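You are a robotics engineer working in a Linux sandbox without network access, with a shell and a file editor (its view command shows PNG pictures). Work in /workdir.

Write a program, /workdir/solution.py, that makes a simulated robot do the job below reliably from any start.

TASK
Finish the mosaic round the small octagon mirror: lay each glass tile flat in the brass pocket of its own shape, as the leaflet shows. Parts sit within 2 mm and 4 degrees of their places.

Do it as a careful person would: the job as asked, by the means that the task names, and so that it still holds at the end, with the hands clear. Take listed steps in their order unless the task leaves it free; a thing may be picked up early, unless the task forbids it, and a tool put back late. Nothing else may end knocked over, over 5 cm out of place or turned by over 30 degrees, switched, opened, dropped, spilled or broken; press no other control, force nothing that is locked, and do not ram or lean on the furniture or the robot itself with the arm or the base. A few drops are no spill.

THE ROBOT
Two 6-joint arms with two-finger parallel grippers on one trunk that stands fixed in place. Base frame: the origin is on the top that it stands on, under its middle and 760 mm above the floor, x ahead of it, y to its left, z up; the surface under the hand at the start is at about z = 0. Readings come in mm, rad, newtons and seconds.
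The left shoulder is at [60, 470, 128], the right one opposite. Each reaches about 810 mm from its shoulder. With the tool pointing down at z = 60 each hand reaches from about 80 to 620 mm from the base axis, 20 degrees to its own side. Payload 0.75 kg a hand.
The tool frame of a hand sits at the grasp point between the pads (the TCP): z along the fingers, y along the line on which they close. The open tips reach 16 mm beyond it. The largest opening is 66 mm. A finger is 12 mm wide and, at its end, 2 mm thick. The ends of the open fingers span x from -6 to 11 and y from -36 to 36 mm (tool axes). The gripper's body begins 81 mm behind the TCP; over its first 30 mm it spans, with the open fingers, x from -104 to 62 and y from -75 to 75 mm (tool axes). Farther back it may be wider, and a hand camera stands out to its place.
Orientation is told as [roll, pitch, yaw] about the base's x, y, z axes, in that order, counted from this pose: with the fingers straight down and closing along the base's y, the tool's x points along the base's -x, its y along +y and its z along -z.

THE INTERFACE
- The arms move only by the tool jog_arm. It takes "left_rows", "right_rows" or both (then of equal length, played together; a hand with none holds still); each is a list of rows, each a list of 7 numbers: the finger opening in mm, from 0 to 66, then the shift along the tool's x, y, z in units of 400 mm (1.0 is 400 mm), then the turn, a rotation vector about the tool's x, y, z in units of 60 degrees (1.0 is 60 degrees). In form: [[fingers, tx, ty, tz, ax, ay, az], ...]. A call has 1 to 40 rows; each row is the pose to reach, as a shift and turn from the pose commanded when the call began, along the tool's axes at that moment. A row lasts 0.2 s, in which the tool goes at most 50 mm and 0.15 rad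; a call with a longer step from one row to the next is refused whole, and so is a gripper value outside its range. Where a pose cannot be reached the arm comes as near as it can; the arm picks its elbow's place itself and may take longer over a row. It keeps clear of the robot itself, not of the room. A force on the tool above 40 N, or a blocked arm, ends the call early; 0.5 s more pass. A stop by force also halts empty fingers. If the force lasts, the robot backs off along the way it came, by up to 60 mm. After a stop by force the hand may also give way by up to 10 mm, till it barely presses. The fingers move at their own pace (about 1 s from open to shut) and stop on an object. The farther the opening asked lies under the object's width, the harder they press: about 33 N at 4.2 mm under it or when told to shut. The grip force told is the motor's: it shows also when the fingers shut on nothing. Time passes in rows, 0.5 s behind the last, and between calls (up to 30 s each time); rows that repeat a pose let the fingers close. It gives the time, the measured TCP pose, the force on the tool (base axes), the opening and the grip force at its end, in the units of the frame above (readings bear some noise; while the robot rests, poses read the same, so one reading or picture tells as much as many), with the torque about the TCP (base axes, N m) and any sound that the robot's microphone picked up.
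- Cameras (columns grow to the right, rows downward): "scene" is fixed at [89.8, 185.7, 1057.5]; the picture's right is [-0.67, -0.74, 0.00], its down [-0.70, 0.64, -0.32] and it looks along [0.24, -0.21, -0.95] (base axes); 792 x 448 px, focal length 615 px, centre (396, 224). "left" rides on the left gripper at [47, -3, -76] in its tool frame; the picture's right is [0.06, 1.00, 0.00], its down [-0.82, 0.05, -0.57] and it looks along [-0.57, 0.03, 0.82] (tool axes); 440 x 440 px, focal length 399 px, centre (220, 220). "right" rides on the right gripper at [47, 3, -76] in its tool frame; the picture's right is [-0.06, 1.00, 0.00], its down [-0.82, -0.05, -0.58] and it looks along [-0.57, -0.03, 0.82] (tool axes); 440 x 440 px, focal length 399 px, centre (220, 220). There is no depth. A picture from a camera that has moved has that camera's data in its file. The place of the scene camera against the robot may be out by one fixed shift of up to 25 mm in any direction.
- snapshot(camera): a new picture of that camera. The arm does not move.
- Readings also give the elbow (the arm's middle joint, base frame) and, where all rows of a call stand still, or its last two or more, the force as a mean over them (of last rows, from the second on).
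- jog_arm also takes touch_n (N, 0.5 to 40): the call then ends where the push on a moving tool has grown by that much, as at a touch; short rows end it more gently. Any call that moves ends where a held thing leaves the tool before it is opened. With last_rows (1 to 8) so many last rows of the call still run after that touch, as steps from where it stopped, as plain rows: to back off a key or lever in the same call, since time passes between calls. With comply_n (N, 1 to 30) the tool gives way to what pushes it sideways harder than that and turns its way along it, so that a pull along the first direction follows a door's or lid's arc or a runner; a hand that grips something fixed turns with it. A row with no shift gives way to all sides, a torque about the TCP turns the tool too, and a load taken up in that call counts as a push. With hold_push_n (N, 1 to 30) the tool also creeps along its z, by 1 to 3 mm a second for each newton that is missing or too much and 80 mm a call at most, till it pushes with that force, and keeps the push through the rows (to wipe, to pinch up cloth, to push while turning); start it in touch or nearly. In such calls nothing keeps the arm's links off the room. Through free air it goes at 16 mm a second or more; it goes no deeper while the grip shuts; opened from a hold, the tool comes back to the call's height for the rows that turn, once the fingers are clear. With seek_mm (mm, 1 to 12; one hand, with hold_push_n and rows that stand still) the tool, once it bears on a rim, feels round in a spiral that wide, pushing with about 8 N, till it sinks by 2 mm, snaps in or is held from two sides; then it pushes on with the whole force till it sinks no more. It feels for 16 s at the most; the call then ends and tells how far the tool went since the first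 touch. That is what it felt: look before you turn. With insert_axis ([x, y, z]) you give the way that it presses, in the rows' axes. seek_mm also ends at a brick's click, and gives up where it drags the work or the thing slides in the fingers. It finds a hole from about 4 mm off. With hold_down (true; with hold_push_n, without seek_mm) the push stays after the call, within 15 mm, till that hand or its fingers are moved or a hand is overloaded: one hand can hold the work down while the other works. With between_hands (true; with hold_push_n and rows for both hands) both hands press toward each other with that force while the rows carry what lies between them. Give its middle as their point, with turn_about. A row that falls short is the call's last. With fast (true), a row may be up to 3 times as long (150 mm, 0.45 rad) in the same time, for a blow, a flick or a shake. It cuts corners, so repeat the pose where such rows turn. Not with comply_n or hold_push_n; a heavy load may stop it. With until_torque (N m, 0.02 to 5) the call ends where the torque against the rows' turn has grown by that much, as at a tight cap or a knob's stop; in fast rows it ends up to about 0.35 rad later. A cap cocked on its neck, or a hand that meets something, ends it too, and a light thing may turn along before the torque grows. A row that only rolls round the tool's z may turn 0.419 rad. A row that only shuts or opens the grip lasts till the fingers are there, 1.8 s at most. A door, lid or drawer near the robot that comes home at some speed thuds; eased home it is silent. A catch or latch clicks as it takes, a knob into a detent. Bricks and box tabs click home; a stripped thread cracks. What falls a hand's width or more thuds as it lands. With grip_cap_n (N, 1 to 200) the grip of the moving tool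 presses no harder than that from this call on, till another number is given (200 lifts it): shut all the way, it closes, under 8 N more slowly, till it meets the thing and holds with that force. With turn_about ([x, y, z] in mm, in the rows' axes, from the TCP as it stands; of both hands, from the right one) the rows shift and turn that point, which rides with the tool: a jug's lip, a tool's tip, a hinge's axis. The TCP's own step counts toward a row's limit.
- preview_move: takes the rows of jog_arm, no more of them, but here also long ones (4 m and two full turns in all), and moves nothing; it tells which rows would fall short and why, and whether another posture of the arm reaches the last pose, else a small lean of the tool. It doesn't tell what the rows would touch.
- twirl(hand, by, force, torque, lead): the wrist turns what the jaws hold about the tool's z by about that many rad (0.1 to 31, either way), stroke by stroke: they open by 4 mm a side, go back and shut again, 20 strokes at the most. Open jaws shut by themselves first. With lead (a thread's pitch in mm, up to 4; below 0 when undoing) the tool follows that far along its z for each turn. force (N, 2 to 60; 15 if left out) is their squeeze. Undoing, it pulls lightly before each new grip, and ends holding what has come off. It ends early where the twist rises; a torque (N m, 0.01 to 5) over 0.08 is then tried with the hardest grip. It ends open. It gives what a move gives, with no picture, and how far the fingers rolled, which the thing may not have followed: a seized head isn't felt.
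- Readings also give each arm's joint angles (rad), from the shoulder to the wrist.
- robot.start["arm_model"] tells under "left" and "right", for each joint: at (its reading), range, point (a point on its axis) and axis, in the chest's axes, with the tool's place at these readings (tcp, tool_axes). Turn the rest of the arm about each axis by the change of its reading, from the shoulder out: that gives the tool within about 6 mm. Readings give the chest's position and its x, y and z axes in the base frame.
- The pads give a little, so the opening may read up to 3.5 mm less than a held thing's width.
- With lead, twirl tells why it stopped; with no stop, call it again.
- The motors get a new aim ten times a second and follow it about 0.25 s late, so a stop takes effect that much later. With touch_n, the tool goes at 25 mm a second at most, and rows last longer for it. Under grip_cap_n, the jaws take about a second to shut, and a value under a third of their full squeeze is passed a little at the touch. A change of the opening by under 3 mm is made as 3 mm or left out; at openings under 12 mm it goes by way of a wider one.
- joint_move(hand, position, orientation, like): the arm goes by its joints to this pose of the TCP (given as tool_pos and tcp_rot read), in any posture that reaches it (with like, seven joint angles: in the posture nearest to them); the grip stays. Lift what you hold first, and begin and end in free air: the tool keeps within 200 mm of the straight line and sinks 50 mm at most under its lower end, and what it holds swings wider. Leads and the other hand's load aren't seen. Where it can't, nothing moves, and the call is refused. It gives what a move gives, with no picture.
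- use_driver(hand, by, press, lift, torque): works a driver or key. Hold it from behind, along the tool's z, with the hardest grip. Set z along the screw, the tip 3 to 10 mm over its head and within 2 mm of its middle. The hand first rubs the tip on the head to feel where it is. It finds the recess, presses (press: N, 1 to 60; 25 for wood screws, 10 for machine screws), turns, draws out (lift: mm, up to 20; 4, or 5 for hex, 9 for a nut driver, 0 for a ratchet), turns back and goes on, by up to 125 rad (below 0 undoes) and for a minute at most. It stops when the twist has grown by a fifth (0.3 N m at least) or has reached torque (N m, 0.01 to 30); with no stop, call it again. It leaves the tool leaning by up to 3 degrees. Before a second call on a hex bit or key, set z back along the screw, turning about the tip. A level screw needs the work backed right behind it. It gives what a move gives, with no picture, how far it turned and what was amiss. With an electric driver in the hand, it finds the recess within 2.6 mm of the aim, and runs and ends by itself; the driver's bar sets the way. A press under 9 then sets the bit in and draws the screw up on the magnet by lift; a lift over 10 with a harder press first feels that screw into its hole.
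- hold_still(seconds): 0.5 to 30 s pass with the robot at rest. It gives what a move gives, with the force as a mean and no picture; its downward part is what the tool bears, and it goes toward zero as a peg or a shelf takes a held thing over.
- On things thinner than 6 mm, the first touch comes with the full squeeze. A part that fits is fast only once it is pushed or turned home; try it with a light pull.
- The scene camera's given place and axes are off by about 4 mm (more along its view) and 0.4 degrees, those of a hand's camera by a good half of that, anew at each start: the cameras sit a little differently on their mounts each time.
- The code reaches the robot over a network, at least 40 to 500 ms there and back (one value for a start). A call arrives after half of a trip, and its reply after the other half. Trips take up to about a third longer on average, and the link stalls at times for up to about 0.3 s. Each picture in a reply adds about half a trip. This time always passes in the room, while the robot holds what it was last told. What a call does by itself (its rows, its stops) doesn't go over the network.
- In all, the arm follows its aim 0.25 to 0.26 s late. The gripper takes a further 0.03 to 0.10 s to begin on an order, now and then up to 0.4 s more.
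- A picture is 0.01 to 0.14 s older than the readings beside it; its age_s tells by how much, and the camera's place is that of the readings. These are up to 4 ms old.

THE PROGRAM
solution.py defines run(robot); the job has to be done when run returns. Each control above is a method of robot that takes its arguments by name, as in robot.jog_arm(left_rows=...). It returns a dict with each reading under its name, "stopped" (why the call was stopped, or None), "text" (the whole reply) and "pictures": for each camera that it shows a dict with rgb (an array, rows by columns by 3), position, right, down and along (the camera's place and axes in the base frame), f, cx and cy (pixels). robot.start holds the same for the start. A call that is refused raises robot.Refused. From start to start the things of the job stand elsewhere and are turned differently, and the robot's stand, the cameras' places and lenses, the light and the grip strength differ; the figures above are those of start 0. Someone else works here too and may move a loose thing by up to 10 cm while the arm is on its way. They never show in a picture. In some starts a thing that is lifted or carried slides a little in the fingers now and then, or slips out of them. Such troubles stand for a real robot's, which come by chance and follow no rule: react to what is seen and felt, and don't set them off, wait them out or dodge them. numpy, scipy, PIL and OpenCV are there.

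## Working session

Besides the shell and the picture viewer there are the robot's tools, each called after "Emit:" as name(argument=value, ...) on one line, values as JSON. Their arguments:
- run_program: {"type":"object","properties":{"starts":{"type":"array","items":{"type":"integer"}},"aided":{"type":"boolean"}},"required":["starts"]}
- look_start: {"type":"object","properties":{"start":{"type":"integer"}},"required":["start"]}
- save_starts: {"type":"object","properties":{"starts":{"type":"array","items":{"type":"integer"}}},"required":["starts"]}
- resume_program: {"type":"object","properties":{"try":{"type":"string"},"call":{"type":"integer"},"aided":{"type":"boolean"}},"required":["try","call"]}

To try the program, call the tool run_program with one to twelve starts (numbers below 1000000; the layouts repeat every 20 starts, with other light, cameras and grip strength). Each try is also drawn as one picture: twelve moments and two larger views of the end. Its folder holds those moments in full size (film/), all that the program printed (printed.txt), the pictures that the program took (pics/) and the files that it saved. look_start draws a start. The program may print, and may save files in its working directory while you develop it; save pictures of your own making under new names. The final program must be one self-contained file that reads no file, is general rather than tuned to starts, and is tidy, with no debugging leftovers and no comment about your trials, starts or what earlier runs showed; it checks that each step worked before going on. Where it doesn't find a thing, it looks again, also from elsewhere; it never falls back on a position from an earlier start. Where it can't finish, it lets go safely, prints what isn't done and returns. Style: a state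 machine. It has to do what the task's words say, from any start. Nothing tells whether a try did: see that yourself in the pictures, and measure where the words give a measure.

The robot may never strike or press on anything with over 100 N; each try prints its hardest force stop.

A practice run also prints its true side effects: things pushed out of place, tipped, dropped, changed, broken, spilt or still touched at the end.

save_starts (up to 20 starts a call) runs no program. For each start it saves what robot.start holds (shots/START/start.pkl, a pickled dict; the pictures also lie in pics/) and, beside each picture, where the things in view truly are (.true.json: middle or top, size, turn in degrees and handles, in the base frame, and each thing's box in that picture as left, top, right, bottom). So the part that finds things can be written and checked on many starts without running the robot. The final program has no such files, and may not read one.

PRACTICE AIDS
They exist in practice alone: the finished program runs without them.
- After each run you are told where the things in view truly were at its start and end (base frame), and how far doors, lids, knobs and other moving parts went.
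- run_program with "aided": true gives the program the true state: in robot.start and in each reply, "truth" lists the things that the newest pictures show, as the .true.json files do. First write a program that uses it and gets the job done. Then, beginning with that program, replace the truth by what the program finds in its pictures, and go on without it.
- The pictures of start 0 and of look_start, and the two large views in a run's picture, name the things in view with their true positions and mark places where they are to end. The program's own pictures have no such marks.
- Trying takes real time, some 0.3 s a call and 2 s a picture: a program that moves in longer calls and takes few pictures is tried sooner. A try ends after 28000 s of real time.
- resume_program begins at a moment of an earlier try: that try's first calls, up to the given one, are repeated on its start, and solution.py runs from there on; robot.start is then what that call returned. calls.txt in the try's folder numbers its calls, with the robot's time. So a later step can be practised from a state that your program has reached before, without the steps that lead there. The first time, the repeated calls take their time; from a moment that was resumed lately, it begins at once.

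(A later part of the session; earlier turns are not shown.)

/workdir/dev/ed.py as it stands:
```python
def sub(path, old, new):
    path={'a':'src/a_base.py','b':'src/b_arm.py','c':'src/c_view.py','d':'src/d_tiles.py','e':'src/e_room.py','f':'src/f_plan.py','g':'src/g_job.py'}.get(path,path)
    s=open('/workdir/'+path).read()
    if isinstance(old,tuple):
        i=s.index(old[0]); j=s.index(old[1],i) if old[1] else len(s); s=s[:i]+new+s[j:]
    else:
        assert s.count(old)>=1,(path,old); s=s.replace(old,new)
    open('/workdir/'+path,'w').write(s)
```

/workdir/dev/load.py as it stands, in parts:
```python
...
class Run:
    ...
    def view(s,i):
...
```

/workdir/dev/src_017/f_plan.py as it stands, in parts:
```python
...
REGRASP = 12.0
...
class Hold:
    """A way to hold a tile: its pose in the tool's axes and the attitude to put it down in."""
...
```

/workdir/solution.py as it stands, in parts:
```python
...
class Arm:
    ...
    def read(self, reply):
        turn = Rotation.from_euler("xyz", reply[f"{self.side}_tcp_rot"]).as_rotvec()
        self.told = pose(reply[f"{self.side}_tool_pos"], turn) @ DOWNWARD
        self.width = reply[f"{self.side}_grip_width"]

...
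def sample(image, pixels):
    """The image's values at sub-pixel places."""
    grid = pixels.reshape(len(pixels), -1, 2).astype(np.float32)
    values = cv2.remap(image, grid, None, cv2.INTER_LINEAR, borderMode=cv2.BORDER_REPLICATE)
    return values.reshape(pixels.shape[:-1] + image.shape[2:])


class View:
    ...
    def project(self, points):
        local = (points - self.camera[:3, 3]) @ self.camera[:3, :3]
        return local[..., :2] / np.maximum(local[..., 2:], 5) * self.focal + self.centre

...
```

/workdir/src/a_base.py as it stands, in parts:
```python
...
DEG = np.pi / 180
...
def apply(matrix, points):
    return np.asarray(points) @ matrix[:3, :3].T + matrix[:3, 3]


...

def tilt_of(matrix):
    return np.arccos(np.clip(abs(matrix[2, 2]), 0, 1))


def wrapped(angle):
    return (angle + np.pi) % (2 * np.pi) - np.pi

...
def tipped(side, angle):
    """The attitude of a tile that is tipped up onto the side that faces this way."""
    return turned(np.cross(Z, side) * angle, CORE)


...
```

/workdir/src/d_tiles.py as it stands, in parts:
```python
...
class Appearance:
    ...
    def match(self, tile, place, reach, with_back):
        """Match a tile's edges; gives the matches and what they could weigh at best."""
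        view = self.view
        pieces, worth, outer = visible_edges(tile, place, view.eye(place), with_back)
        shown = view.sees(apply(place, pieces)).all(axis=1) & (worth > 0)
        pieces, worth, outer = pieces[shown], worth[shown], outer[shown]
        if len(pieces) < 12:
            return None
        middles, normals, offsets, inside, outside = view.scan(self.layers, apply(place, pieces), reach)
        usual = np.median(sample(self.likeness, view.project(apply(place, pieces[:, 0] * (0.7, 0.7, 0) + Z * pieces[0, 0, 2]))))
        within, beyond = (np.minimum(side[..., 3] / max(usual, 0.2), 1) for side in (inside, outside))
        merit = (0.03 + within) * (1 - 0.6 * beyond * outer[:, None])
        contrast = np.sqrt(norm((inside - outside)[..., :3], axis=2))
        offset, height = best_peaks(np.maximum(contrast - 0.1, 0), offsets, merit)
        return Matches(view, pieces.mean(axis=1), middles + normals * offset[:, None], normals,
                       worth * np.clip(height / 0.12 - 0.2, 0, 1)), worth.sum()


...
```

```bash
cd /workdir && sed -n 860,1290p solution.py
```

```text
    place = guess
    for reach in reaches:
        found = [entry for seen in appearances if (entry := seen.match(tile, place, reach, with_back))]
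        if not found:
            return Fit(guess, 0.0)
        matches, worths = zip(*found)
        place = adjust(place, matches, reach / 2.5, doubt)
    level = abs(place[2, 2])
    hits = sum(match.hits(place, 1.7 - 0.5 * level) for match in matches)
    return Fit(place, hits / (sum(worths) * (0.8 + 0.2 * level) + 2))


def best_fit(fits):
    return max(fits, key=lambda fit: fit.share, default=Fit(None, 0.0))


def alike(first, second, distance, angle):
    change = inv(first) @ second
    return norm(change[:3, 3]) < distance and np.trace(change) - 2 > 2 * np.cos(angle)


def find_tile(tile, views, twins=()):
    """Search the views for a tile, leaving out the known places of others of its colour.

    A tile that was worked on may have tumbled. Its grain helps to tell which face is up.
    """
    tumbled = [slant @ FACE_DOWN for slant in SLANTS] + [tipped(side, 90 * DEG) for side in tile.sides]
    turns = (SPINS[:, None] @ (SLANTS + tumbled if tile.attempts else SLANTS))[..., :3, :3].reshape(-1, 3, 3)
    appearances = [Appearance(view, tile.colour) for view in views]
    guesses = [guess for seen in appearances for outline in seen.blobs(seen.view.cover(twins))
               for guess in guess_poses(seen.view, outline, tile, turns)]
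    tried = [] if tile.pose is None else [tile.pose]
    expected = [place for place in tried if place[2, 2] > -0.5]
    for _, guess in sorted(guesses, key=lambda entry: entry[0]):
        if len(tried) < 24 and not any(alike(guess, other, 6, 20 * DEG) for other in tried):
            tried.append(guess)
    fits = [fit_tile(tile, appearances, guess, near(guess, (8, 8, 10, 12, 12, 10)), (12, 8, 5, 3, 2.5))
            for guess in tried]
    best = best_fit(fits)
    return max((fit for fit in fits if fit.share > best.share - 0.15), default=best, key=lambda fit: (
        fit.share + 0.3 * grain(tile, fit.pose, views) + 0.005 * fit.pose[2, 2]
        + 0.1 * any(alike(fit.pose, place, 10, 15 * DEG) for place in expected)))


def fit_in_hand(tile, view, held):
    """Measure a held tile, which can slide and pitch between the pads, in the tool's axes.

    Its bevel does not show against the dark fingers, so it seems farther off than it is.
    """
    farther = pose(BEVEL_ILLUSION * (held - view.arm.mount)[:3, 3])
    to_pads = inv(held) @ pose(FINGERTIPS)
    seen = [Appearance(view, tile.colour)]

    def attempt(slide, pitch, reaches):
        guess = view.tool @ farther @ pose(slide) @ turned(Y * pitch, FINGERTIPS) @ held
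        doubt = near(guess @ to_pads, (2, 0.8, 2, 0.6, 2, 0.8))
        return fit_tile(tile, seen, guess, lambda place: doubt(place @ to_pads), reaches)

    fit = attempt((0, 0, 0), 0, (12, 7, 4, 3, 2.5))
    for enough, swing in ((0.8, 16), (0.6, 48)):
        if fit.share < enough:
            other = best_fit(attempt((x, 0, z), pitch * DEG, (14, 8, 4, 3, 2.5)) for x, z, pitch
                             in itertools.product((-5, 0, 5), (0, 3), range(-swing, swing + 1, 8)))
            fit = other if other.share > fit.share + 0.08 else fit
    return Fit(inv(view.tool @ farther) @ fit.pose, fit.share)


def flatness(tile, views, seat):
    """How well the views bear out that a tile lies flat in its pocket, from 0 to 1.

    It counts against this if a raised or tilted tile would explain them much better.
    """
    seen = [Appearance(view, tile.colour) for view in views]
    flat = fit_tile(tile, seen, seat, near(seat, (0.5, 0.5, 0.03, 0.03, 0.03, 1)), (5, 3, 2.5), False)
    free = fit_tile(tile, seen, raised(seat, 2), near(seat, (3, 3, 3, 4, 4, 3)), (12, 8, 5, 3, 2.5), False)
    return flat.share - max(free.share - flat.share - 0.15, 0)


def misplacement(tile, place, seat):
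    """How far a tile's middle lies beside its seat, and its highest corner above it."""
    return norm((place - seat)[:2, 3]), (apply(place, tile.corners) - apply(seat, tile.corners))[:, 2].max()


# ---------------------------------------------------------------- room to move

# Points on the outside of the gripper's body and of its camera bracket.
GRIPPER = np.array([(x, side * y, z) for side in (-1, 1) for z in (-81, -120, -160) for x, y in
                    ((35, 75), (0, 75), (-35, 75), (-70, 30), (-106, 25), (62, 15), (48, 45))]
                   + [(x, side * 60, -35) for side in (-1, 1) for x in (-15, 20)])
# Points on a finger from its tip to its root, with y counted from its pad.
FINGER_SKIN = np.array([np.add(tip, share * np.subtract(root, tip)) for tip, root in (
    ((-2, 0, 16), (-22, 0, -43)), ((3, 0, 16), (-2, 0, -40)), ((8, 0, 16), (18, 0, -35)),
    ((-2, 2, 16), (-22, 45, -50)), ((3, 2, 16), (-2, 35, -42)), ((8, 2, 16), (18, 26, -35)))
    for share in (0, 0.07, 0.15, 0.25, 0.4, 0.6, 1)])
LEAFLET_LEAN = 30 * DEG
MAP_CORNER = np.array([-50, -750])
MAP_SIZE = (1500, 850)
MAP_CELL = 5
HOME_AHEAD = 310.0
HEADROOM = 18.0


def cells(points):
    """Column and row of points in a map with one cell to the mm."""
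    places = (points[..., :2] - MAP_CORNER).round()
    return places.clip(0, np.flip(MAP_SIZE) - 1).astype(np.int32)


def under(chart, points):
    """A map's values under these points."""
    column, row = np.moveaxis(cells(points), -1, 0)
    return chart[row, column]


def largest_patch(mask, radius):
    """The outline of the largest patch in a coarse map, without its narrow parts."""
    mask = cv2.morphologyEx(mask.astype(np.uint8), cv2.MORPH_OPEN, disc(radius))
    contours = cv2.findContours(mask, cv2.RETR_EXTERNAL, cv2.CHAIN_APPROX_NONE)[0]
    contour = max(contours, key=cv2.contourArea, default=np.zeros((0, 1, 2)))
    return ((contour[:, 0] + 0.5) * MAP_CELL + MAP_CORNER).astype(np.float32)


def ground_plan(views):
    """The colours of the table as seen from above, in a coarse map; black where unseen."""
    rows, columns = np.indices(np.array(MAP_SIZE) // MAP_CELL)
    places = np.dstack([(np.dstack([columns, rows]) + 0.5) * MAP_CELL + MAP_CORNER,
                        np.full(rows.shape, BOARD_HEIGHT / 2)])
    total, weight = np.zeros(places.shape), np.full(rows.shape, 1e-30)
    for view in views:
        pixels = view.project(places)
        steepness = unit(view.camera[:3, 3] - places)[..., 2] ** 30 * view.shows(pixels)
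        total += sample(cv2.blur(view.balanced(), (5, 5)), pixels) * steepness[..., None]
        weight += steepness
    return (total / weight[..., None]).astype(np.float32)


class Room:
    """Where the frame, the tiles, the board, the leaflet and the robot's posts are."""

    def __init__(self, arms, tiles):
        self.posts = [(np.zeros(2), 35.0)] + [(arm.shoulder[:2], 60.0) for arm in arms]
        self.tiles = tiles
        self.frame = None
        self.board = None
        self.leaflet = None
        self.clutter = np.zeros(MAP_SIZE, np.uint8)

    def set_frame(self, place):
        self.frame = pose([*place[:2, 3], BOARD_HEIGHT + FRAME_HEIGHT], Z * yaw_of(place))
        for tile in self.tiles:
            if tile.seated:
                tile.pose = self.seat(tile)

    def seat(self, tile):
        return self.frame @ tile.seat

    def placings(self, without=None):
        return [(tile, tile.pose) for tile in self.tiles if tile.pose is not None and tile is not without]

    def map_out(self, views):
        """Tell board, leaflet and bare table apart by colour; false if the board is missing."""
        plan = ground_plan(views)
        _, saturation, value = cv2.split(cv2.cvtColor(plan, cv2.COLOR_RGB2HSV))
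        red, green, blue = cv2.split(plan / (value[..., None] + 0.01))
        grey = (abs(red - green) < 0.06) & (saturation < 0.15) & (value > 0.4) & (value < 1.25)
        board = largest_patch(grey, 3)
        if len(board) < 200:
            return False
        self.board = np.c_[cv2.boxPoints(cv2.minAreaRect(board)), np.full(4, BOARD_HEIGHT)]
        wood = (red - green > 0.04) & (green > blue) & (saturation < 0.4) & (value > 0.55)
        other = cv2.medianBlur((~wood & ~grey).astype(np.uint8), 5)
        self.clutter = cv2.fillPoly(cv2.resize(other, MAP_SIZE[::-1]), [cells(self.board)], 0)
        printed = other & ((blue - green > 0.02) | (green - red > 0.2)) & (value > 0.7)
        cv2.fillPoly(printed, [cells(self.board) // MAP_CELL], 0)
        paper = largest_patch(cv2.morphologyEx(cv2.medianBlur(printed, 3), cv2.MORPH_CLOSE, disc(3)), 1)
        if len(paper) > 100:
            back = max(unit(np.diff(edges_of(self.board), axis=1)[:, 0]), key=lambda way: way[0])
            axes = turned(Z * np.arctan2(back[1], back[0]))
            x, y = (paper @ axes[:2, :2]).T
            foot = np.percentile(x, 3) - MAP_CELL / 2
            span = y[x < foot + 80]
            self.leaflet = (axes @ pose([foot, (span.min() + span.max()) / 2, 0]),
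                            np.ptp(span) / 2 + MAP_CELL)
        return True

    def heights(self, without=None):
        """A map of how high the known things stand, with a margin round them."""
        faces = [self.board, apply(self.frame, octagon(FRAME_APOTHEM)),
                 apply(self.frame @ pose(HANGER), octagon(8))]
        for tile, place in self.placings(without):
            faces += np.split(apply(place, tile.corners), 2)
        heights = np.zeros(MAP_SIZE, np.float32)
        for face in sorted(faces, key=lambda face: face[:, 2].max()):
            cv2.fillPoly(heights, [cells(face)], face[:, 2].max())
        return cv2.dilate(heights, disc(2))

    def ceiling(self, without=None):
        """The height above which things can be carried anywhere."""
        tops = [apply(place, tile.corners)[:, 2].max() for tile, place in self.placings(without)]
        return max([BOARD_HEIGHT + FRAME_HEIGHT + THICKNESS - POCKET_DEPTH, *tops]) + HEADROOM

    def clearance(self, tool):
        """The gap between the gripper's body and the nearest tall thing."""
        points = apply(tool, GRIPPER)
        gaps = [norm(points[:, :2] - foot, axis=1).min() - radius for foot, radius in self.posts]
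        if self.leaflet is not None:
            foot, half_width = self.leaflet
            x, y, z = apply(inv(foot), points).T
            before = z * np.sin(LEAFLET_LEAN) - x * np.cos(LEAFLET_LEAN)
            gaps.append(np.maximum(before, abs(y) - half_width).min())
        return min(gaps)

    def strain(self, arm, tool):
        """How awkward a pose is for an arm; infinite if it is out of the question."""
        spare, gap = arm.spare(tool), self.clearance(tool)
        if spare < 0.02 or gap < 12:
            return np.inf
        stretch = max(1.05 - arm.joints_for(tool)[2], 0)
        return (4 * max(0.4 - spare, 0) + 2 * stretch + max(40 - gap, 0) / 10
                + 3 * under(self.clutter, apply(tool, GRIPPER)).mean())

    def viewpoint(self, arm, point, distance, yaw=None, pitch=15 * DEG):
        """A free pose of the tool from which its camera sees a point between the fingers."""
        target = apply(arm.mount, unit(np.array([0, -0.12, 1])) * distance)
        twist = arm.joints[5]
        options = []
        for turn, lean, roll in itertools.product(range(0, 360, 15), (-15, 0, 15, 28), (-12, 0, 12)):
            tool = (pose(point, Z * turn * DEG) @ turned(np.array([roll, lean, 0]) * DEG)
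                    @ DOWNWARD @ pose(-target))
            swing = arm.joints_for(tool)[5] - twist if yaw is None else 3 * wrapped(turn * DEG - yaw)
            options.append((0.2 * abs(swing) + abs(lean * DEG - pitch) + abs(roll) * DEG
                            + under(self.clutter, apply(tool, GRIPPER)).mean(), tool))
        for _, tool in sorted(options, key=lambda option: option[0]):
            if arm.spare(tool) > 0.1 and self.clearance(tool) > 30 and tool[2, 3] > 75:
                return tool
        return None

    def route(self, arm, start, goal):
        """Poses along a way to a goal, drawn towards open space as far as is needed."""
        hub = np.array([HOME_AHEAD, 0.55 * arm.shoulder[1], 170])
        needed = min(self.clearance(start) - 3, self.clearance(goal) - 3, 25)
        spare = min(arm.spare(start), arm.spare(goal), 0.05) - 0.05
        for share in (0, 0.25, 0.5, 1):
            stops = [pose(share * (hub - end[:3, 3])) @ end for end in (start, goal) if share] + [goal]
            way = [tool for leg in zip([start] + stops, stops) for tool in arm.line(*leg)]
            if all(self.clearance(tool) > needed and arm.spare(tool) > spare for tool in way):
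                break
        return way


# ---------------------------------------------------------------- planning

GRIP_DEPTH = 6.5
SLACK = 16.0
HOVER = 32.0
REGRASP = 12.0
# Stages of an insertion: the tile's lean in degrees, and how far its leading corner is
# aimed beyond, beside and above its place.
OVER_RIM = (14, -3, 0, 15)
CORNER_IN = (14, -3, 0, -1)
HOMING = ((14, -3, 0, 0.3), (12.5, 3, 2.2, 0.3), (11, 3, -2.2, 0), (9.5, 2.8, 0, -0.7),
          (0, 2, 0, -1), (0, 0.5, 0, -0.7))


@dataclass
class Hold:
    """A way to hold a tile: its pose in the tool's axes and the attitude to put it down in."""
    cost: float
    pose: np.ndarray
    width: float
    attitude: np.ndarray


@dataclass
class Grasp:
    """A way to pick a tile up."""
    cost: float
    arm: Arm
    hold: Hold
    tool: np.ndarray
    opening: float


def hand_points(tool, opening):
    finger = FINGER_SKIN + Y * opening / 2
    return apply(tool, np.concatenate([finger, finger * (1, -1, 1), GRIPPER]))


def hand_gap(heights, tool, opening):
    """How far the hand stays above what lies under it."""
    points = hand_points(tool, opening)
    return (points[:, 2] - under(heights, points)).min()


def holds_by_edges(tile, face):
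    """Holds that reach over this face: upright, deep, central, forgiving and in view is best."""
    for grip, flip, pitch, depth in itertools.product(
            tile.grips, (0, np.pi), np.arange(-40, 41, 10) * DEG, (GRIP_DEPTH, 4.5)):
        sink = depth - 2.5 * abs(pitch)
        tips = grip.site @ face @ turned(Z * flip) @ pose([-sink / 2 * np.tan(pitch), 0, -sink], Y * pitch)
        held = inv(tips @ DOWNWARD @ pose(-FINGERTIPS))
        cost = (5 * abs(pitch) + 2 * (GRIP_DEPTH - depth) + norm(grip.site[:2, 3]) / 6
                + 18 / grip.leeway + apply(held, tile.top)[:, 0].max() / 30)
        if grip.width + RELEASE < OPEN:
            yield Hold(cost, held, grip.width, face)


def ways_to_hold(tile):
    """All holds of a tile, costed by the steps that are left till it lies face up.

    A tile that lies face down is taken at a slant and stood on a side. One that stands
    is taken by its faces and leaned over onto its back.
    """
    yield from holds_by_edges(tile, FACE_UP)
    for hold in holds_by_edges(tile, FACE_DOWN):
        yield Hold(hold.cost + 3 * REGRASP, hold.pose, hold.width, FACE_DOWN)
        for side in tile.sides:
            x, y, z = hold.pose[:3, :3] @ side
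            hand = hand_points(inv(hold.pose), hold.width + RELEASE)
            if x > 0 and z > np.cos(55 * DEG) and (hand @ side).max() < (tile.top @ side).max():
                yield Hold(hold.cost + 2 * REGRASP + 10 * abs(y), hold.pose, hold.width, tipped(side, 90 * DEG))
    for side, flip in itertools.product(tile.sides, (-90 * DEG, 90 * DEG)):
        tips = pose(CORE + Z * 0.3 * (tile.top @ -side).max(), Z * (np.arctan2(side[1], side[0]) + flip))
        held = inv(tips @ DOWNWARD @ pose(-FINGERTIPS)) @ tipped(side, 90 * DEG)
        yield Hold(0, held, THICKNESS, tipped(side, 50 * DEG))


def laying_cost(room, heights, arm, place, held, width):
    """How awkward it is to lay a held tile down at a place."""
    tool = place @ inv(held)
    cost = max(room.strain(arm, tool), room.strain(arm, raised(tool, HOVER)))
    if cost == np.inf or hand_gap(heights, tool, width + RELEASE) < -1.5:
        return np.inf
    return cost + 8 * (hand_gap(heights, tool, width) < -1.5)


def prospects(room, heights, arms, tile, attitude):
    """Costs, arms and holds for taking a tile in this attitude from above to its pocket."""
    for arm, hold in itertools.product(arms, ways_to_hold(tile)):
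        if (attitude @ inv(hold.pose))[2, 2] < -np.cos(42 * DEG):
            laying = laying_cost(room, heights, arm, room.seat(tile), hold.pose, hold.width)
            yield hold.cost + min(laying, REGRASP), arm, hold


def plan_grasp(room, arms, tile):
    """The best grasp, if possible one with which the tile can go straight into its pocket."""
    heights = room.heights(without=tile)
    options = []
    for cost, arm, hold in prospects(room, heights, arms, tile, tile.pose):
        for roll in (0, -7 * DEG, 7 * DEG):
            tool = tile.pose @ inv(hold.pose) @ turned(X * roll, FINGERTIPS)
            strain = max(room.strain(arm, tool), room.strain(arm, raised(tool, 45)))
            for opening in (min(hold.width + SLACK, OPEN), hold.width + RELEASE):
                if strain < np.inf and (gap := hand_gap(heights, tool, opening)) > -2.5:
                    options.append(Grasp(cost + strain + 40 * abs(roll) - (opening - hold.width) / 4
                                         + 3 * max(0.5 - gap, 0), arm, hold, tool, opening))
    return min(options, key=lambda grasp: grasp.cost, default=None)


def leaning(tile, way, lean, beyond, beside, above):
    """A tile's pose in its seat's axes when it leans on the corner that points this way."""
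    corner = tile.top[(tile.top @ way).argmax()] - Z * THICKNESS
    across = np.cross(Z, way)
    return pose(way * beyond + across * beside + Z * above) @ turned(across * lean * DEG, corner)


def plan_insertion(room, arm, tile, held):
    """The way, in the seat's axes, of the corner that is best put into the pocket first."""
    seat, heights = room.seat(tile), room.heights(without=tile)
    points, normals = tile.pieces[:, 0], outwards(tile.pieces)
    neighbours = [unit((other.seat - tile.seat)[:3, 3]) for other in room.tiles
                  if other.seated and (other.number - tile.number + 1) % len(room.tiles) in (0, 2)]

    def cost(way):
        play = (normals @ way)[points @ way > (points @ way).max() - 22].min()
        tools = [seat @ leaning(tile, way, *stage) @ inv(held) for stage in (OVER_RIM, CORNER_IN)]
        body = apply(tools[-1], GRIPPER)
        return (min(max(room.strain(arm, tool) for tool in tools), 50) + 12 * abs(play - 0.55)
                + 2 * max(8 - (body[:, 2] - under(heights, body)).min(), 0)
                + sum(max(-way @ neighbour, 0) for neighbour in neighbours)
                + sum(3 * (way @ other > 0.7) for other in tile.ways))

    return min(map(heading, np.arange(0, 360, 5) * DEG), key=cost)


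def plan_relay(room, arms, arm, tile, held, attitude):
    """A free, level place to put a held tile down in this attitude and take it up again."""
    heights = room.heights(without=tile)
    onward = sorted(prospects(room, heights, arms, tile, attitude), key=lambda entry: entry[0])[:4]
    resting = raised(attitude, -apply(attitude, tile.corners)[:, 2].min())
    footprint = np.array([heading(angle) * radius for angle in np.arange(0, 360, 15) * DEG
                          for radius in np.linspace(0, norm(tile.top, axis=1).max() + 10, 5)])
    options = []
    for spot in np.array(list(itertools.product(range(90, 500, 15), range(-240, 241, 30), [0]))):
        ground = under(heights, spot + footprint)
        if np.ptp(ground) > 1 or ground.max() > BOARD_HEIGHT or under(room.clutter, spot + footprint).any():
            continue
        for yaw in np.arange(0, 360, 20) * DEG:
            place = pose(spot + Z * ground.max(), Z * yaw) @ resting
            if (first := laying_cost(room, heights, arm, place, held, arm.width)) < np.inf:
                seconds = [cost + laying_cost(room, heights, other, place, hold.pose, hold.width)
                           for cost, other, hold in onward]
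                options.append((first + min([*seconds, 8 * REGRASP]), place))
    return min(options, key=lambda option: option[0], default=(None, None))[1]


# ---------------------------------------------------------------- the state machine

# Points of the table that each hand looks at, with y counted towards its own side.
SWEEP = ((480, 440), (480, 290), (480, 140), (470, 0), (320, 0), (150, 0),
         (160, 150), (320, 150), (320, 290), (180, 300), (300, 440))
# Views of the frame for calibration: yaw from the arm's line, distance, pitch.
CALIBRATION = ((-130, 210, 0), (-85, 240, 28), (-40, 200, 0), (0, 260, 15),
               (40, 190, 28), (85, 240, 0), (130, 200, 15))
# The share of a tile's edges that has to show for a sure find, and for a closer look.
SURE = 0.7
LIKELY = 0.6
MAX_SURVEYS = 3
MAX_ATTEMPTS = 16
CORNERS_PER_GRASP = 3
MAX_REFINDS = 6
MAX_REVIEWS = 3


class State(enum.Enum):
    """Each state is carried out by the method of Job that has its name."""
    SURVEY = enum.auto()
    CALIBRATE = enum.auto()
    CHOOSE = enum.auto()
    LOCATE = enum.auto()
    SEARCH = enum.auto()
```

```bash
cd /workdir && sed -n 1290,1660p solution.py
```

```text
    SEARCH = enum.auto()
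    GRASP = enum.auto()
    LIFT = enum.auto()
    RELAY = enum.auto()
    ALIGN = enum.auto()
    INSERT = enum.auto()
    INSPECT = enum.auto()
    RECOVER = enum.auto()
    REFIND = enum.auto()
    REVIEW = enum.auto()
    FINISH = enum.auto()


class Job:
    """The job's states. One arm works at a time while the other stays parked."""

    def __init__(self, robot):
        self.arms = [Arm(robot, side) for side in ("left", "right")]
        self.tiles = [Tile(number) for step in LEAFLET_STEPS for number in step]
        self.room = Room(self.arms, self.tiles)
        self.arm = self.arms[-1]
        self.tile = None
        self.held = None
        self.attitude = FACE_UP
        self.origin = None
        self.views = []
        self.surveys = 0
        self.refinds = 0
        self.reviews = 0

    def run(self):
        state = State.SURVEY
        while state is not State.FINISH:
            try:
                state = getattr(self, state.name.lower())()
            except Interrupted as trouble:
                print(f"Stopped in {state.name}: {trouble}")
                state = State.RECOVER
        self.finish()

    # ------------------------------------------------------------ moving and looking

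    def lifted(self, tool):
        """This pose, raised till the fingers and their load are above everything."""
        points = hand_points(tool, self.arm.width)
        if self.held is not None:
            points = np.concatenate([points, apply(tool @ self.held, self.tile.corners)])
        ceiling = self.room.ceiling(without=None if self.held is None else self.tile)
        return raised(tool, max(ceiling - points[:, 2].min(), 0))

    def travel(self, goal):
        """Go up, over and down to a pose."""
        arm = self.arm
        start, end = self.lifted(arm.tool), self.lifted(goal)
        if start[2, 3] > arm.tool[2, 3] + 3:
            arm.move(start, shift=15)
        arm.renew_aim()
        arm.follow([self.lifted(tool) for tool in self.room.route(arm, arm.tool, end)], learning=0.1)
        if end[2, 3] > goal[2, 3] + 3:
            arm.move(goal, shift=12)

    def park(self):
        self.travel(pose([HOME_AHEAD, 0.8 * self.arm.shoulder[1], 170]) @ DOWNWARD)

    def use(self, arm):
        if arm is not self.arm:
            self.park()
            self.arm = arm

    def use_nearest(self, point):
        self.use(min(self.arms, key=lambda arm: norm(arm.shoulder - point) - 60 * (arm is self.arm)))

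    def stage(self, stage):
        """The tool's pose at a stage of the present insertion."""
        return self.room.seat(self.tile) @ leaning(self.tile, self.tile.ways[-1], *stage) @ inv(self.held)

    def let_go(self):
        """Open the fingers a little and draw them back off the tile."""
        self.tile.pose = self.arm.tool @ self.held
        self.held = None
        self.arm.release()
        self.arm.move(self.arm.tool @ pose(-Z * HOVER), shift=10)

    def put_down(self, place):
        self.travel(self.lifted(place @ inv(self.held)))
        self.check_hold()
        self.arm.move(place @ inv(self.held), shift=7)
        self.let_go()

    def look_at(self, point, distance, yaw=None, pitch=15 * DEG):
        """A list with a view of the point, or an empty one if the hand cannot get one."""
        tool = self.room.viewpoint(self.arm, point, distance, yaw, pitch)
        if tool is None:
            return []
        if self.held is None:
            self.arm.opening = OPEN
        self.travel(tool)
        return [self.arm.look()]

    def look_round(self, point, distance, turns, pitch):
        """Views of a point from several sides, in degrees from the hand's present yaw."""
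        self.use_nearest(point)
        yaw = yaw_of(self.arm.tool @ DOWNWARD)
        outward = np.arctan2(*(point - self.arm.shoulder)[1::-1])
        way = 1 if wrapped(outward - yaw) > 0 else -1
        return [view for turn in turns
                for view in self.look_at(point, distance, yaw + way * turn * DEG, pitch * DEG)]

    def sweep(self, distance):
        """Views of the whole work place."""
        views = []
        for arm in self.arms:
            self.use(arm)
            for x, y in SWEEP:
                point = np.array([x, y * np.sign(arm.shoulder[1]), BOARD_HEIGHT + THICKNESS])
                views += self.look_at(point, distance)
        return views

    def spot(self, tile, views, least=SURE):
        """Update a tile's pose from the views; false if they do not show it."""
        twins = [(other, place) for other, place in self.room.placings(without=tile)
                 if other.colour == tile.colour and other.seated]
        fit = find_tile(tile, views, twins)
        if fit.share > least:
            tile.pose = fit.pose
        return fit.share > least

    def spot_loose_tiles(self, views):
        for tile in self.tiles:
            tile.found = tile.seated or self.spot(tile, views, LIKELY)

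    def weigh_frame(self, views):
        """Fit the frame near its known pose; gives the pose, the hits and the edges in view."""
        return fit_frame(views, self.room.frame, (2, 2, 0.02, 0.01, 0.01, 1), (10, 6, 3, 2.5),
                         self.room.placings())

    def track_frame(self, views):
        """Update the frame's pose from the views; false if they do not bear it out."""
        place, hits, edges = self.weigh_frame(views)
        found = hits > max(15, 0.5 * edges)
        if found:
            self.room.set_frame(place)
        return found

    def check_hold(self):
        """Measure a tile that is held by its edges; gives the view, or None if that fails."""
        view = self.arm.look()
        fit = fit_in_hand(self.tile, view, self.held)
        measured = fit.share > 0.5 and view.width > 2 * THICKNESS
        if measured:
            self.held = fit.pose
        self.tile.pose = view.tool @ self.held
        return view if measured else None

    def is_seated(self, tile, views):
        return flatness(tile, views, self.room.seat(tile)) > 0.55

    # ------------------------------------------------------------ the states

    def survey(self):
        """Look over the work place and find the frame."""
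        self.surveys += 1
        if self.surveys > MAX_SURVEYS:
            print("The mirror could not be found and measured.")
            return State.FINISH
        self.views = self.sweep(280 + 20 * self.surveys)
        spotted = [(*spot_frame(view, np.arange(0, 360, 3) * DEG), view) for view in self.views]
        for _, guess, view in sorted(spotted, key=lambda entry: -entry[0])[:6]:
            if (place := measure_frame(view, guess)) is not None:
                self.room.set_frame(place)
                return State.CALIBRATE
        return State.SURVEY

    def calibrate(self):
        """Calibrate both arms on the frame, then map the room and the tiles."""
        room, sightings = self.room, []
        yaws = yaw_of(room.frame) + np.arange(-14, 15, 2) * DEG
        for arm in reversed(self.arms):
            self.use(arm)
            outward = np.arctan2(*(room.frame[:3, 3] - arm.shoulder)[1::-1])
            for turn, distance, pitch in CALIBRATION:
                for view in self.look_at(room.frame[:3, 3], distance, outward + turn * DEG, pitch * DEG):
                    place = measure_frame(view, spot_frame(view, yaws, (0.94, 1, 1.06))[1])
                    if place is not None:
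                        sightings.append((view, inv(view.camera) @ place))
            if sum(view.arm is arm for view, _ in sightings) < 5:
                return State.SURVEY
        frame, error = calibrate(self.arms, sightings)
        room.set_frame(frame)
        self.views += [view for view, _ in sightings]
        for view in self.views:
            view.locate()
        for arm in self.arms:
            arm.board_colour = board_colour([view for view in self.views if view.arm is arm], frame)
        if error > 1.0 or not room.map_out(self.views):
            return State.SURVEY
        self.spot_loose_tiles(self.views[:-len(sightings)])
        return State.CHOOSE

    def choose(self):
        """Take the first tile in the leaflet's order that is still to be laid."""
        for self.tile in self.tiles:
            if not self.tile.seated and self.tile.attempts < MAX_ATTEMPTS:
                self.tile.attempts += 1
                return State.LOCATE if self.tile.found else State.SEARCH
        return State.REVIEW

    def locate(self):
        """Measure the tile from two sides; if it has moved, find it and look again."""
        tile = self.tile
        point = np.r_[tile.pose[:2, 3], min(tile.pose[2, 3], BOARD_HEIGHT + FRAME_HEIGHT + THICKNESS)]
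        if not self.spot(tile, self.look_round(point, 210, (0, 80), 5)):
            nearby = self.spot(tile, self.look_round(point, 330, (0, 70, 140), 22))
            return State.CHOOSE if nearby else State.SEARCH
        if norm(tile.pose[:2, 3] - point[:2]) > 25:
            return State.CHOOSE
        beside, above = misplacement(tile, tile.pose, self.room.seat(tile))
        return State.INSPECT if beside < 1.8 and above < 1.5 else State.GRASP

    def search(self):
        """Look over the whole work place for a tile that is missing."""
        self.spot_loose_tiles(self.sweep(250 + 10 * self.tile.attempts))
        if not self.tile.found:
            self.tile.attempts += 3
        return State.CHOOSE

    def grasp(self):
        """Go over the tile, see that it is still there, and close the fingers on it."""
        tile = self.tile
        plan = plan_grasp(self.room, self.arms, tile)
        if plan is None:
            tile.attempts += 3
            return State.CHOOSE
        self.use(plan.arm)
        arm, short = self.arm, pose(-Z * 18)
        arm.opening = plan.opening
        self.travel(plan.tool @ short)
        fit = fit_tile(tile, [Appearance(arm.look(), tile.colour)], tile.pose,
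                       near(tile.pose, (2, 2, 0.3, 0.3, 0.3, 2)), (14, 8, 4, 3, 2.5))
        if fit.share < 0.35 + 0.17 * abs(fit.pose[2, 2]):
            return State.CHOOSE
        tool = fit.pose @ inv(tile.pose) @ plan.tool
        tile.pose = self.origin = fit.pose
        arm.settle(tool @ short, 2.0)
        arm.move(tool, shift=8)
        arm.settle(tool, 1.2)
        miss = (inv(arm.tool) @ tool)[:3, 3]
        if (abs(miss) < (4, 6, 3.5)).all():
            arm.grip(SHUT)
        if not arm.grips_tile or abs(arm.width - plan.hold.width) > 4:
            return State.RECOVER
        self.held, self.attitude = pose(miss * (1, 0, 1)) @ plan.hold.pose, plan.hold.attitude
        return State.LIFT

    def lift(self):
        """Lift the tile, measure it in the hand, and see whether this hand can lay it."""
        self.arm.move(self.lifted(self.arm.tool), shift=12)
        seat, heights = self.room.seat(self.tile), self.room.heights(without=self.tile)
        if (self.check_hold() and self.tile.attempts <= MAX_ATTEMPTS
                and laying_cost(self.room, heights, self.arm, seat, self.held, self.arm.width) < np.inf):
            return State.ALIGN
        return State.RELAY if self.arm.grips_tile else State.RECOVER

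    def relay(self):
        """Put the tile down where it can be taken again with the other hand or another grip."""
        place = plan_relay(self.room, self.arms, self.arm, self.tile, self.held, self.attitude)
        self.put_down(self.origin if place is None else place)
        return State.CHOOSE

    def align(self):
        """Carry the tile over its pocket; see that it is still held and the frame still there."""
        self.tile.ways.append(plan_insertion(self.room, self.arm, self.tile, self.held))
        self.travel(self.lifted(self.stage(OVER_RIM)))
        view = self.check_hold()
        if view is None:
            return State.RECOVER
        _, hits, edges = self.weigh_frame([view])
        if edges > 20 and hits < 0.2 * edges:
            self.put_down(self.origin)
            return State.REFIND
        self.track_frame([view])
        self.arm.move(self.stage(OVER_RIM), shift=6, learning=0.3)
        self.check_hold()
        self.arm.settle(self.stage(OVER_RIM), 2.0)
        return State.INSERT

    def insert(self):
        """Dip a corner to the pocket's floor, ease off, slide it home and lay the tile flat."""
        arm, tile = self.arm, self.tile
        arm.follow(arm.line(self.stage(OVER_RIM), self.stage(CORNER_IN), 4))
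        floor = (arm.tool - self.stage(CORNER_IN))[2, 3] + CORNER_IN[-1]
        stops = [raised(self.stage(stage), min(floor, 2)) for stage in HOMING]
        arm.follow([tool for leg in zip(stops, stops[1:]) for tool in arm.line(*leg, 1.5, 1.5 * DEG)])
        self.check_hold()
        _, above = misplacement(tile, tile.pose, self.room.seat(tile))
        if (above > 2.8 or (arm.tool - stops[-1])[2, 3] > 3.2) and len(tile.ways) % CORNERS_PER_GRASP:
            return State.ALIGN
        self.let_go()
        return State.INSPECT

    def inspect(self):
        """See from three sides whether the tile lies flat in its pocket."""
        tile = self.tile
        views = self.look_round(self.room.seat(tile)[:3, 3], 170, (0, 75, 150), 0)
        if not self.track_frame(views):
            return State.REFIND
        tile.seated = self.is_seated(tile, views)
        tile.pose = self.room.seat(tile)
        return State.CHOOSE

    def recover(self):
        """After a stop or a failed grip, go on with the tile or let go and look for it anew."""
        arm = self.arm
        if self.tile is None:
            return State.SURVEY
        self.tile.attempts += 1
        if self.tile.attempts > 2 * MAX_ATTEMPTS:
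            return State.FINISH
        if self.held is not None:
            arm.grip(SHUT)
            if arm.grips_tile:
                return State.LIFT
            self.tile.pose, self.held = arm.tool @ self.held, None
        else:
            arm.release()
        arm.move(self.lifted(raised(arm.tool, HOVER)), shift=10)
        return State.CHOOSE

    def refind(self):
        """Find the frame anew; the seated tiles' colours tell which way round it lies."""
        self.refinds += 1
        room, last = self.room, self.room.frame
        views = self.look_round(last[:3, 3], 340, (0, 60, 120), 15)
        options = []
        for view, side in itertools.product(views, range(8)):
            room.set_frame(spot_frame(view, (45 * side + np.arange(0, 45, 3)) * DEG)[1])
            place, hits, edges = self.weigh_frame(views)
            shares = [flatness(tile, views, place @ tile.seat) for tile in self.tiles if tile.seated]
            options.append((hits / (edges + 40) + sum(shares), place))
        room.set_frame(max(options, key=lambda option: option[0], default=(0, last))[1])
        if not self.track_frame(views):
            room.set_frame(last)
        return State.CHOOSE if self.refinds < MAX_REFINDS else State.FINISH

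    def review(self):
        """Look at the whole mosaic again, and go back to any tile that is out of place."""
        self.reviews += 1
        views = self.look_round(self.room.frame[:3, 3], 290, (0, 50, 100, 150), 5)
        if not self.track_frame(views):
            return State.REFIND
        for tile in self.tiles:
            tile.seated = tile.seated and self.is_seated(tile, views)
            tile.attempts = min(tile.attempts, MAX_ATTEMPTS // 2)
        done = all(tile.seated for tile in self.tiles)
        return State.FINISH if done or self.reviews >= MAX_REVIEWS else State.CHOOSE

    def finish(self):
        """Put down what is held, park the hands and tell how it went."""
        try:
            if self.held is not None:
                self.relay()
            self.park()
        except Interrupted as trouble:
            print(f"The {self.arm.side} hand could not be parked: {trouble}")
        missing = [tile.name for tile in self.tiles if not tile.seated]
        print(f"Not laid: {', '.join(missing)}." if missing else "All tiles lie in their pockets.")


def run(robot):
    Job(robot).run()
```

```bash
cd /workdir && python - <<'EOF'
import re
def rep(path, old, new):
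    s = open(path).read()
    assert s.count(old) == 1, (path, s.count(old))
    open(path, 'w').write(s.replace(old, new))
rep('src/a_base.py', '''def tilt_of(matrix):
    return np.arccos(np.clip(abs(matrix[2, 2]), 0, 1))


''', '')
rep('src/d_tiles.py', '''        usual = np.median(sample(self.likeness, view.project(apply(place, pieces[:, 0] * (0.7, 0.7, 0) + Z * pieces[0, 0, 2]))))
''', '''        on_face = pieces[:, 0] * (0.7, 0.7, 0) + Z * pieces[0, 0, 2]
        usual = np.median(sample(self.likeness, view.project(apply(place, on_face))))
''')
rep('src/f_plan.py', '''                yield Hold(hold.cost + 2 * REGRASP + 10 * abs(y), hold.pose, hold.width, tipped(side, 90 * DEG))
''', '''                yield Hold(hold.cost + 2 * REGRASP + 10 * abs(y), hold.pose, hold.width,
                           tipped(side, 90 * DEG))
''')
s = open('dev/rec.py').read()
if 'def tilt_of' not in s:
    open('dev/rec.py', 'w').write('''

def tilt_of(matrix):
    return np.arccos(np.clip(abs(matrix[2, 2]), 0, 1))

''' + s)
EOF
./mk.sh && python dev/lint.py | head && grep -nE "open\(|import os|pickle|truth|\.save|imwrite" solution.py | head; md5sum solution.py; cp -r src dev/src_018
```

```text
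unused ['_', '__init__']
1658 lines; long: []
aa9bc47d7422a4d10850fef50db5a487  solution.py
```

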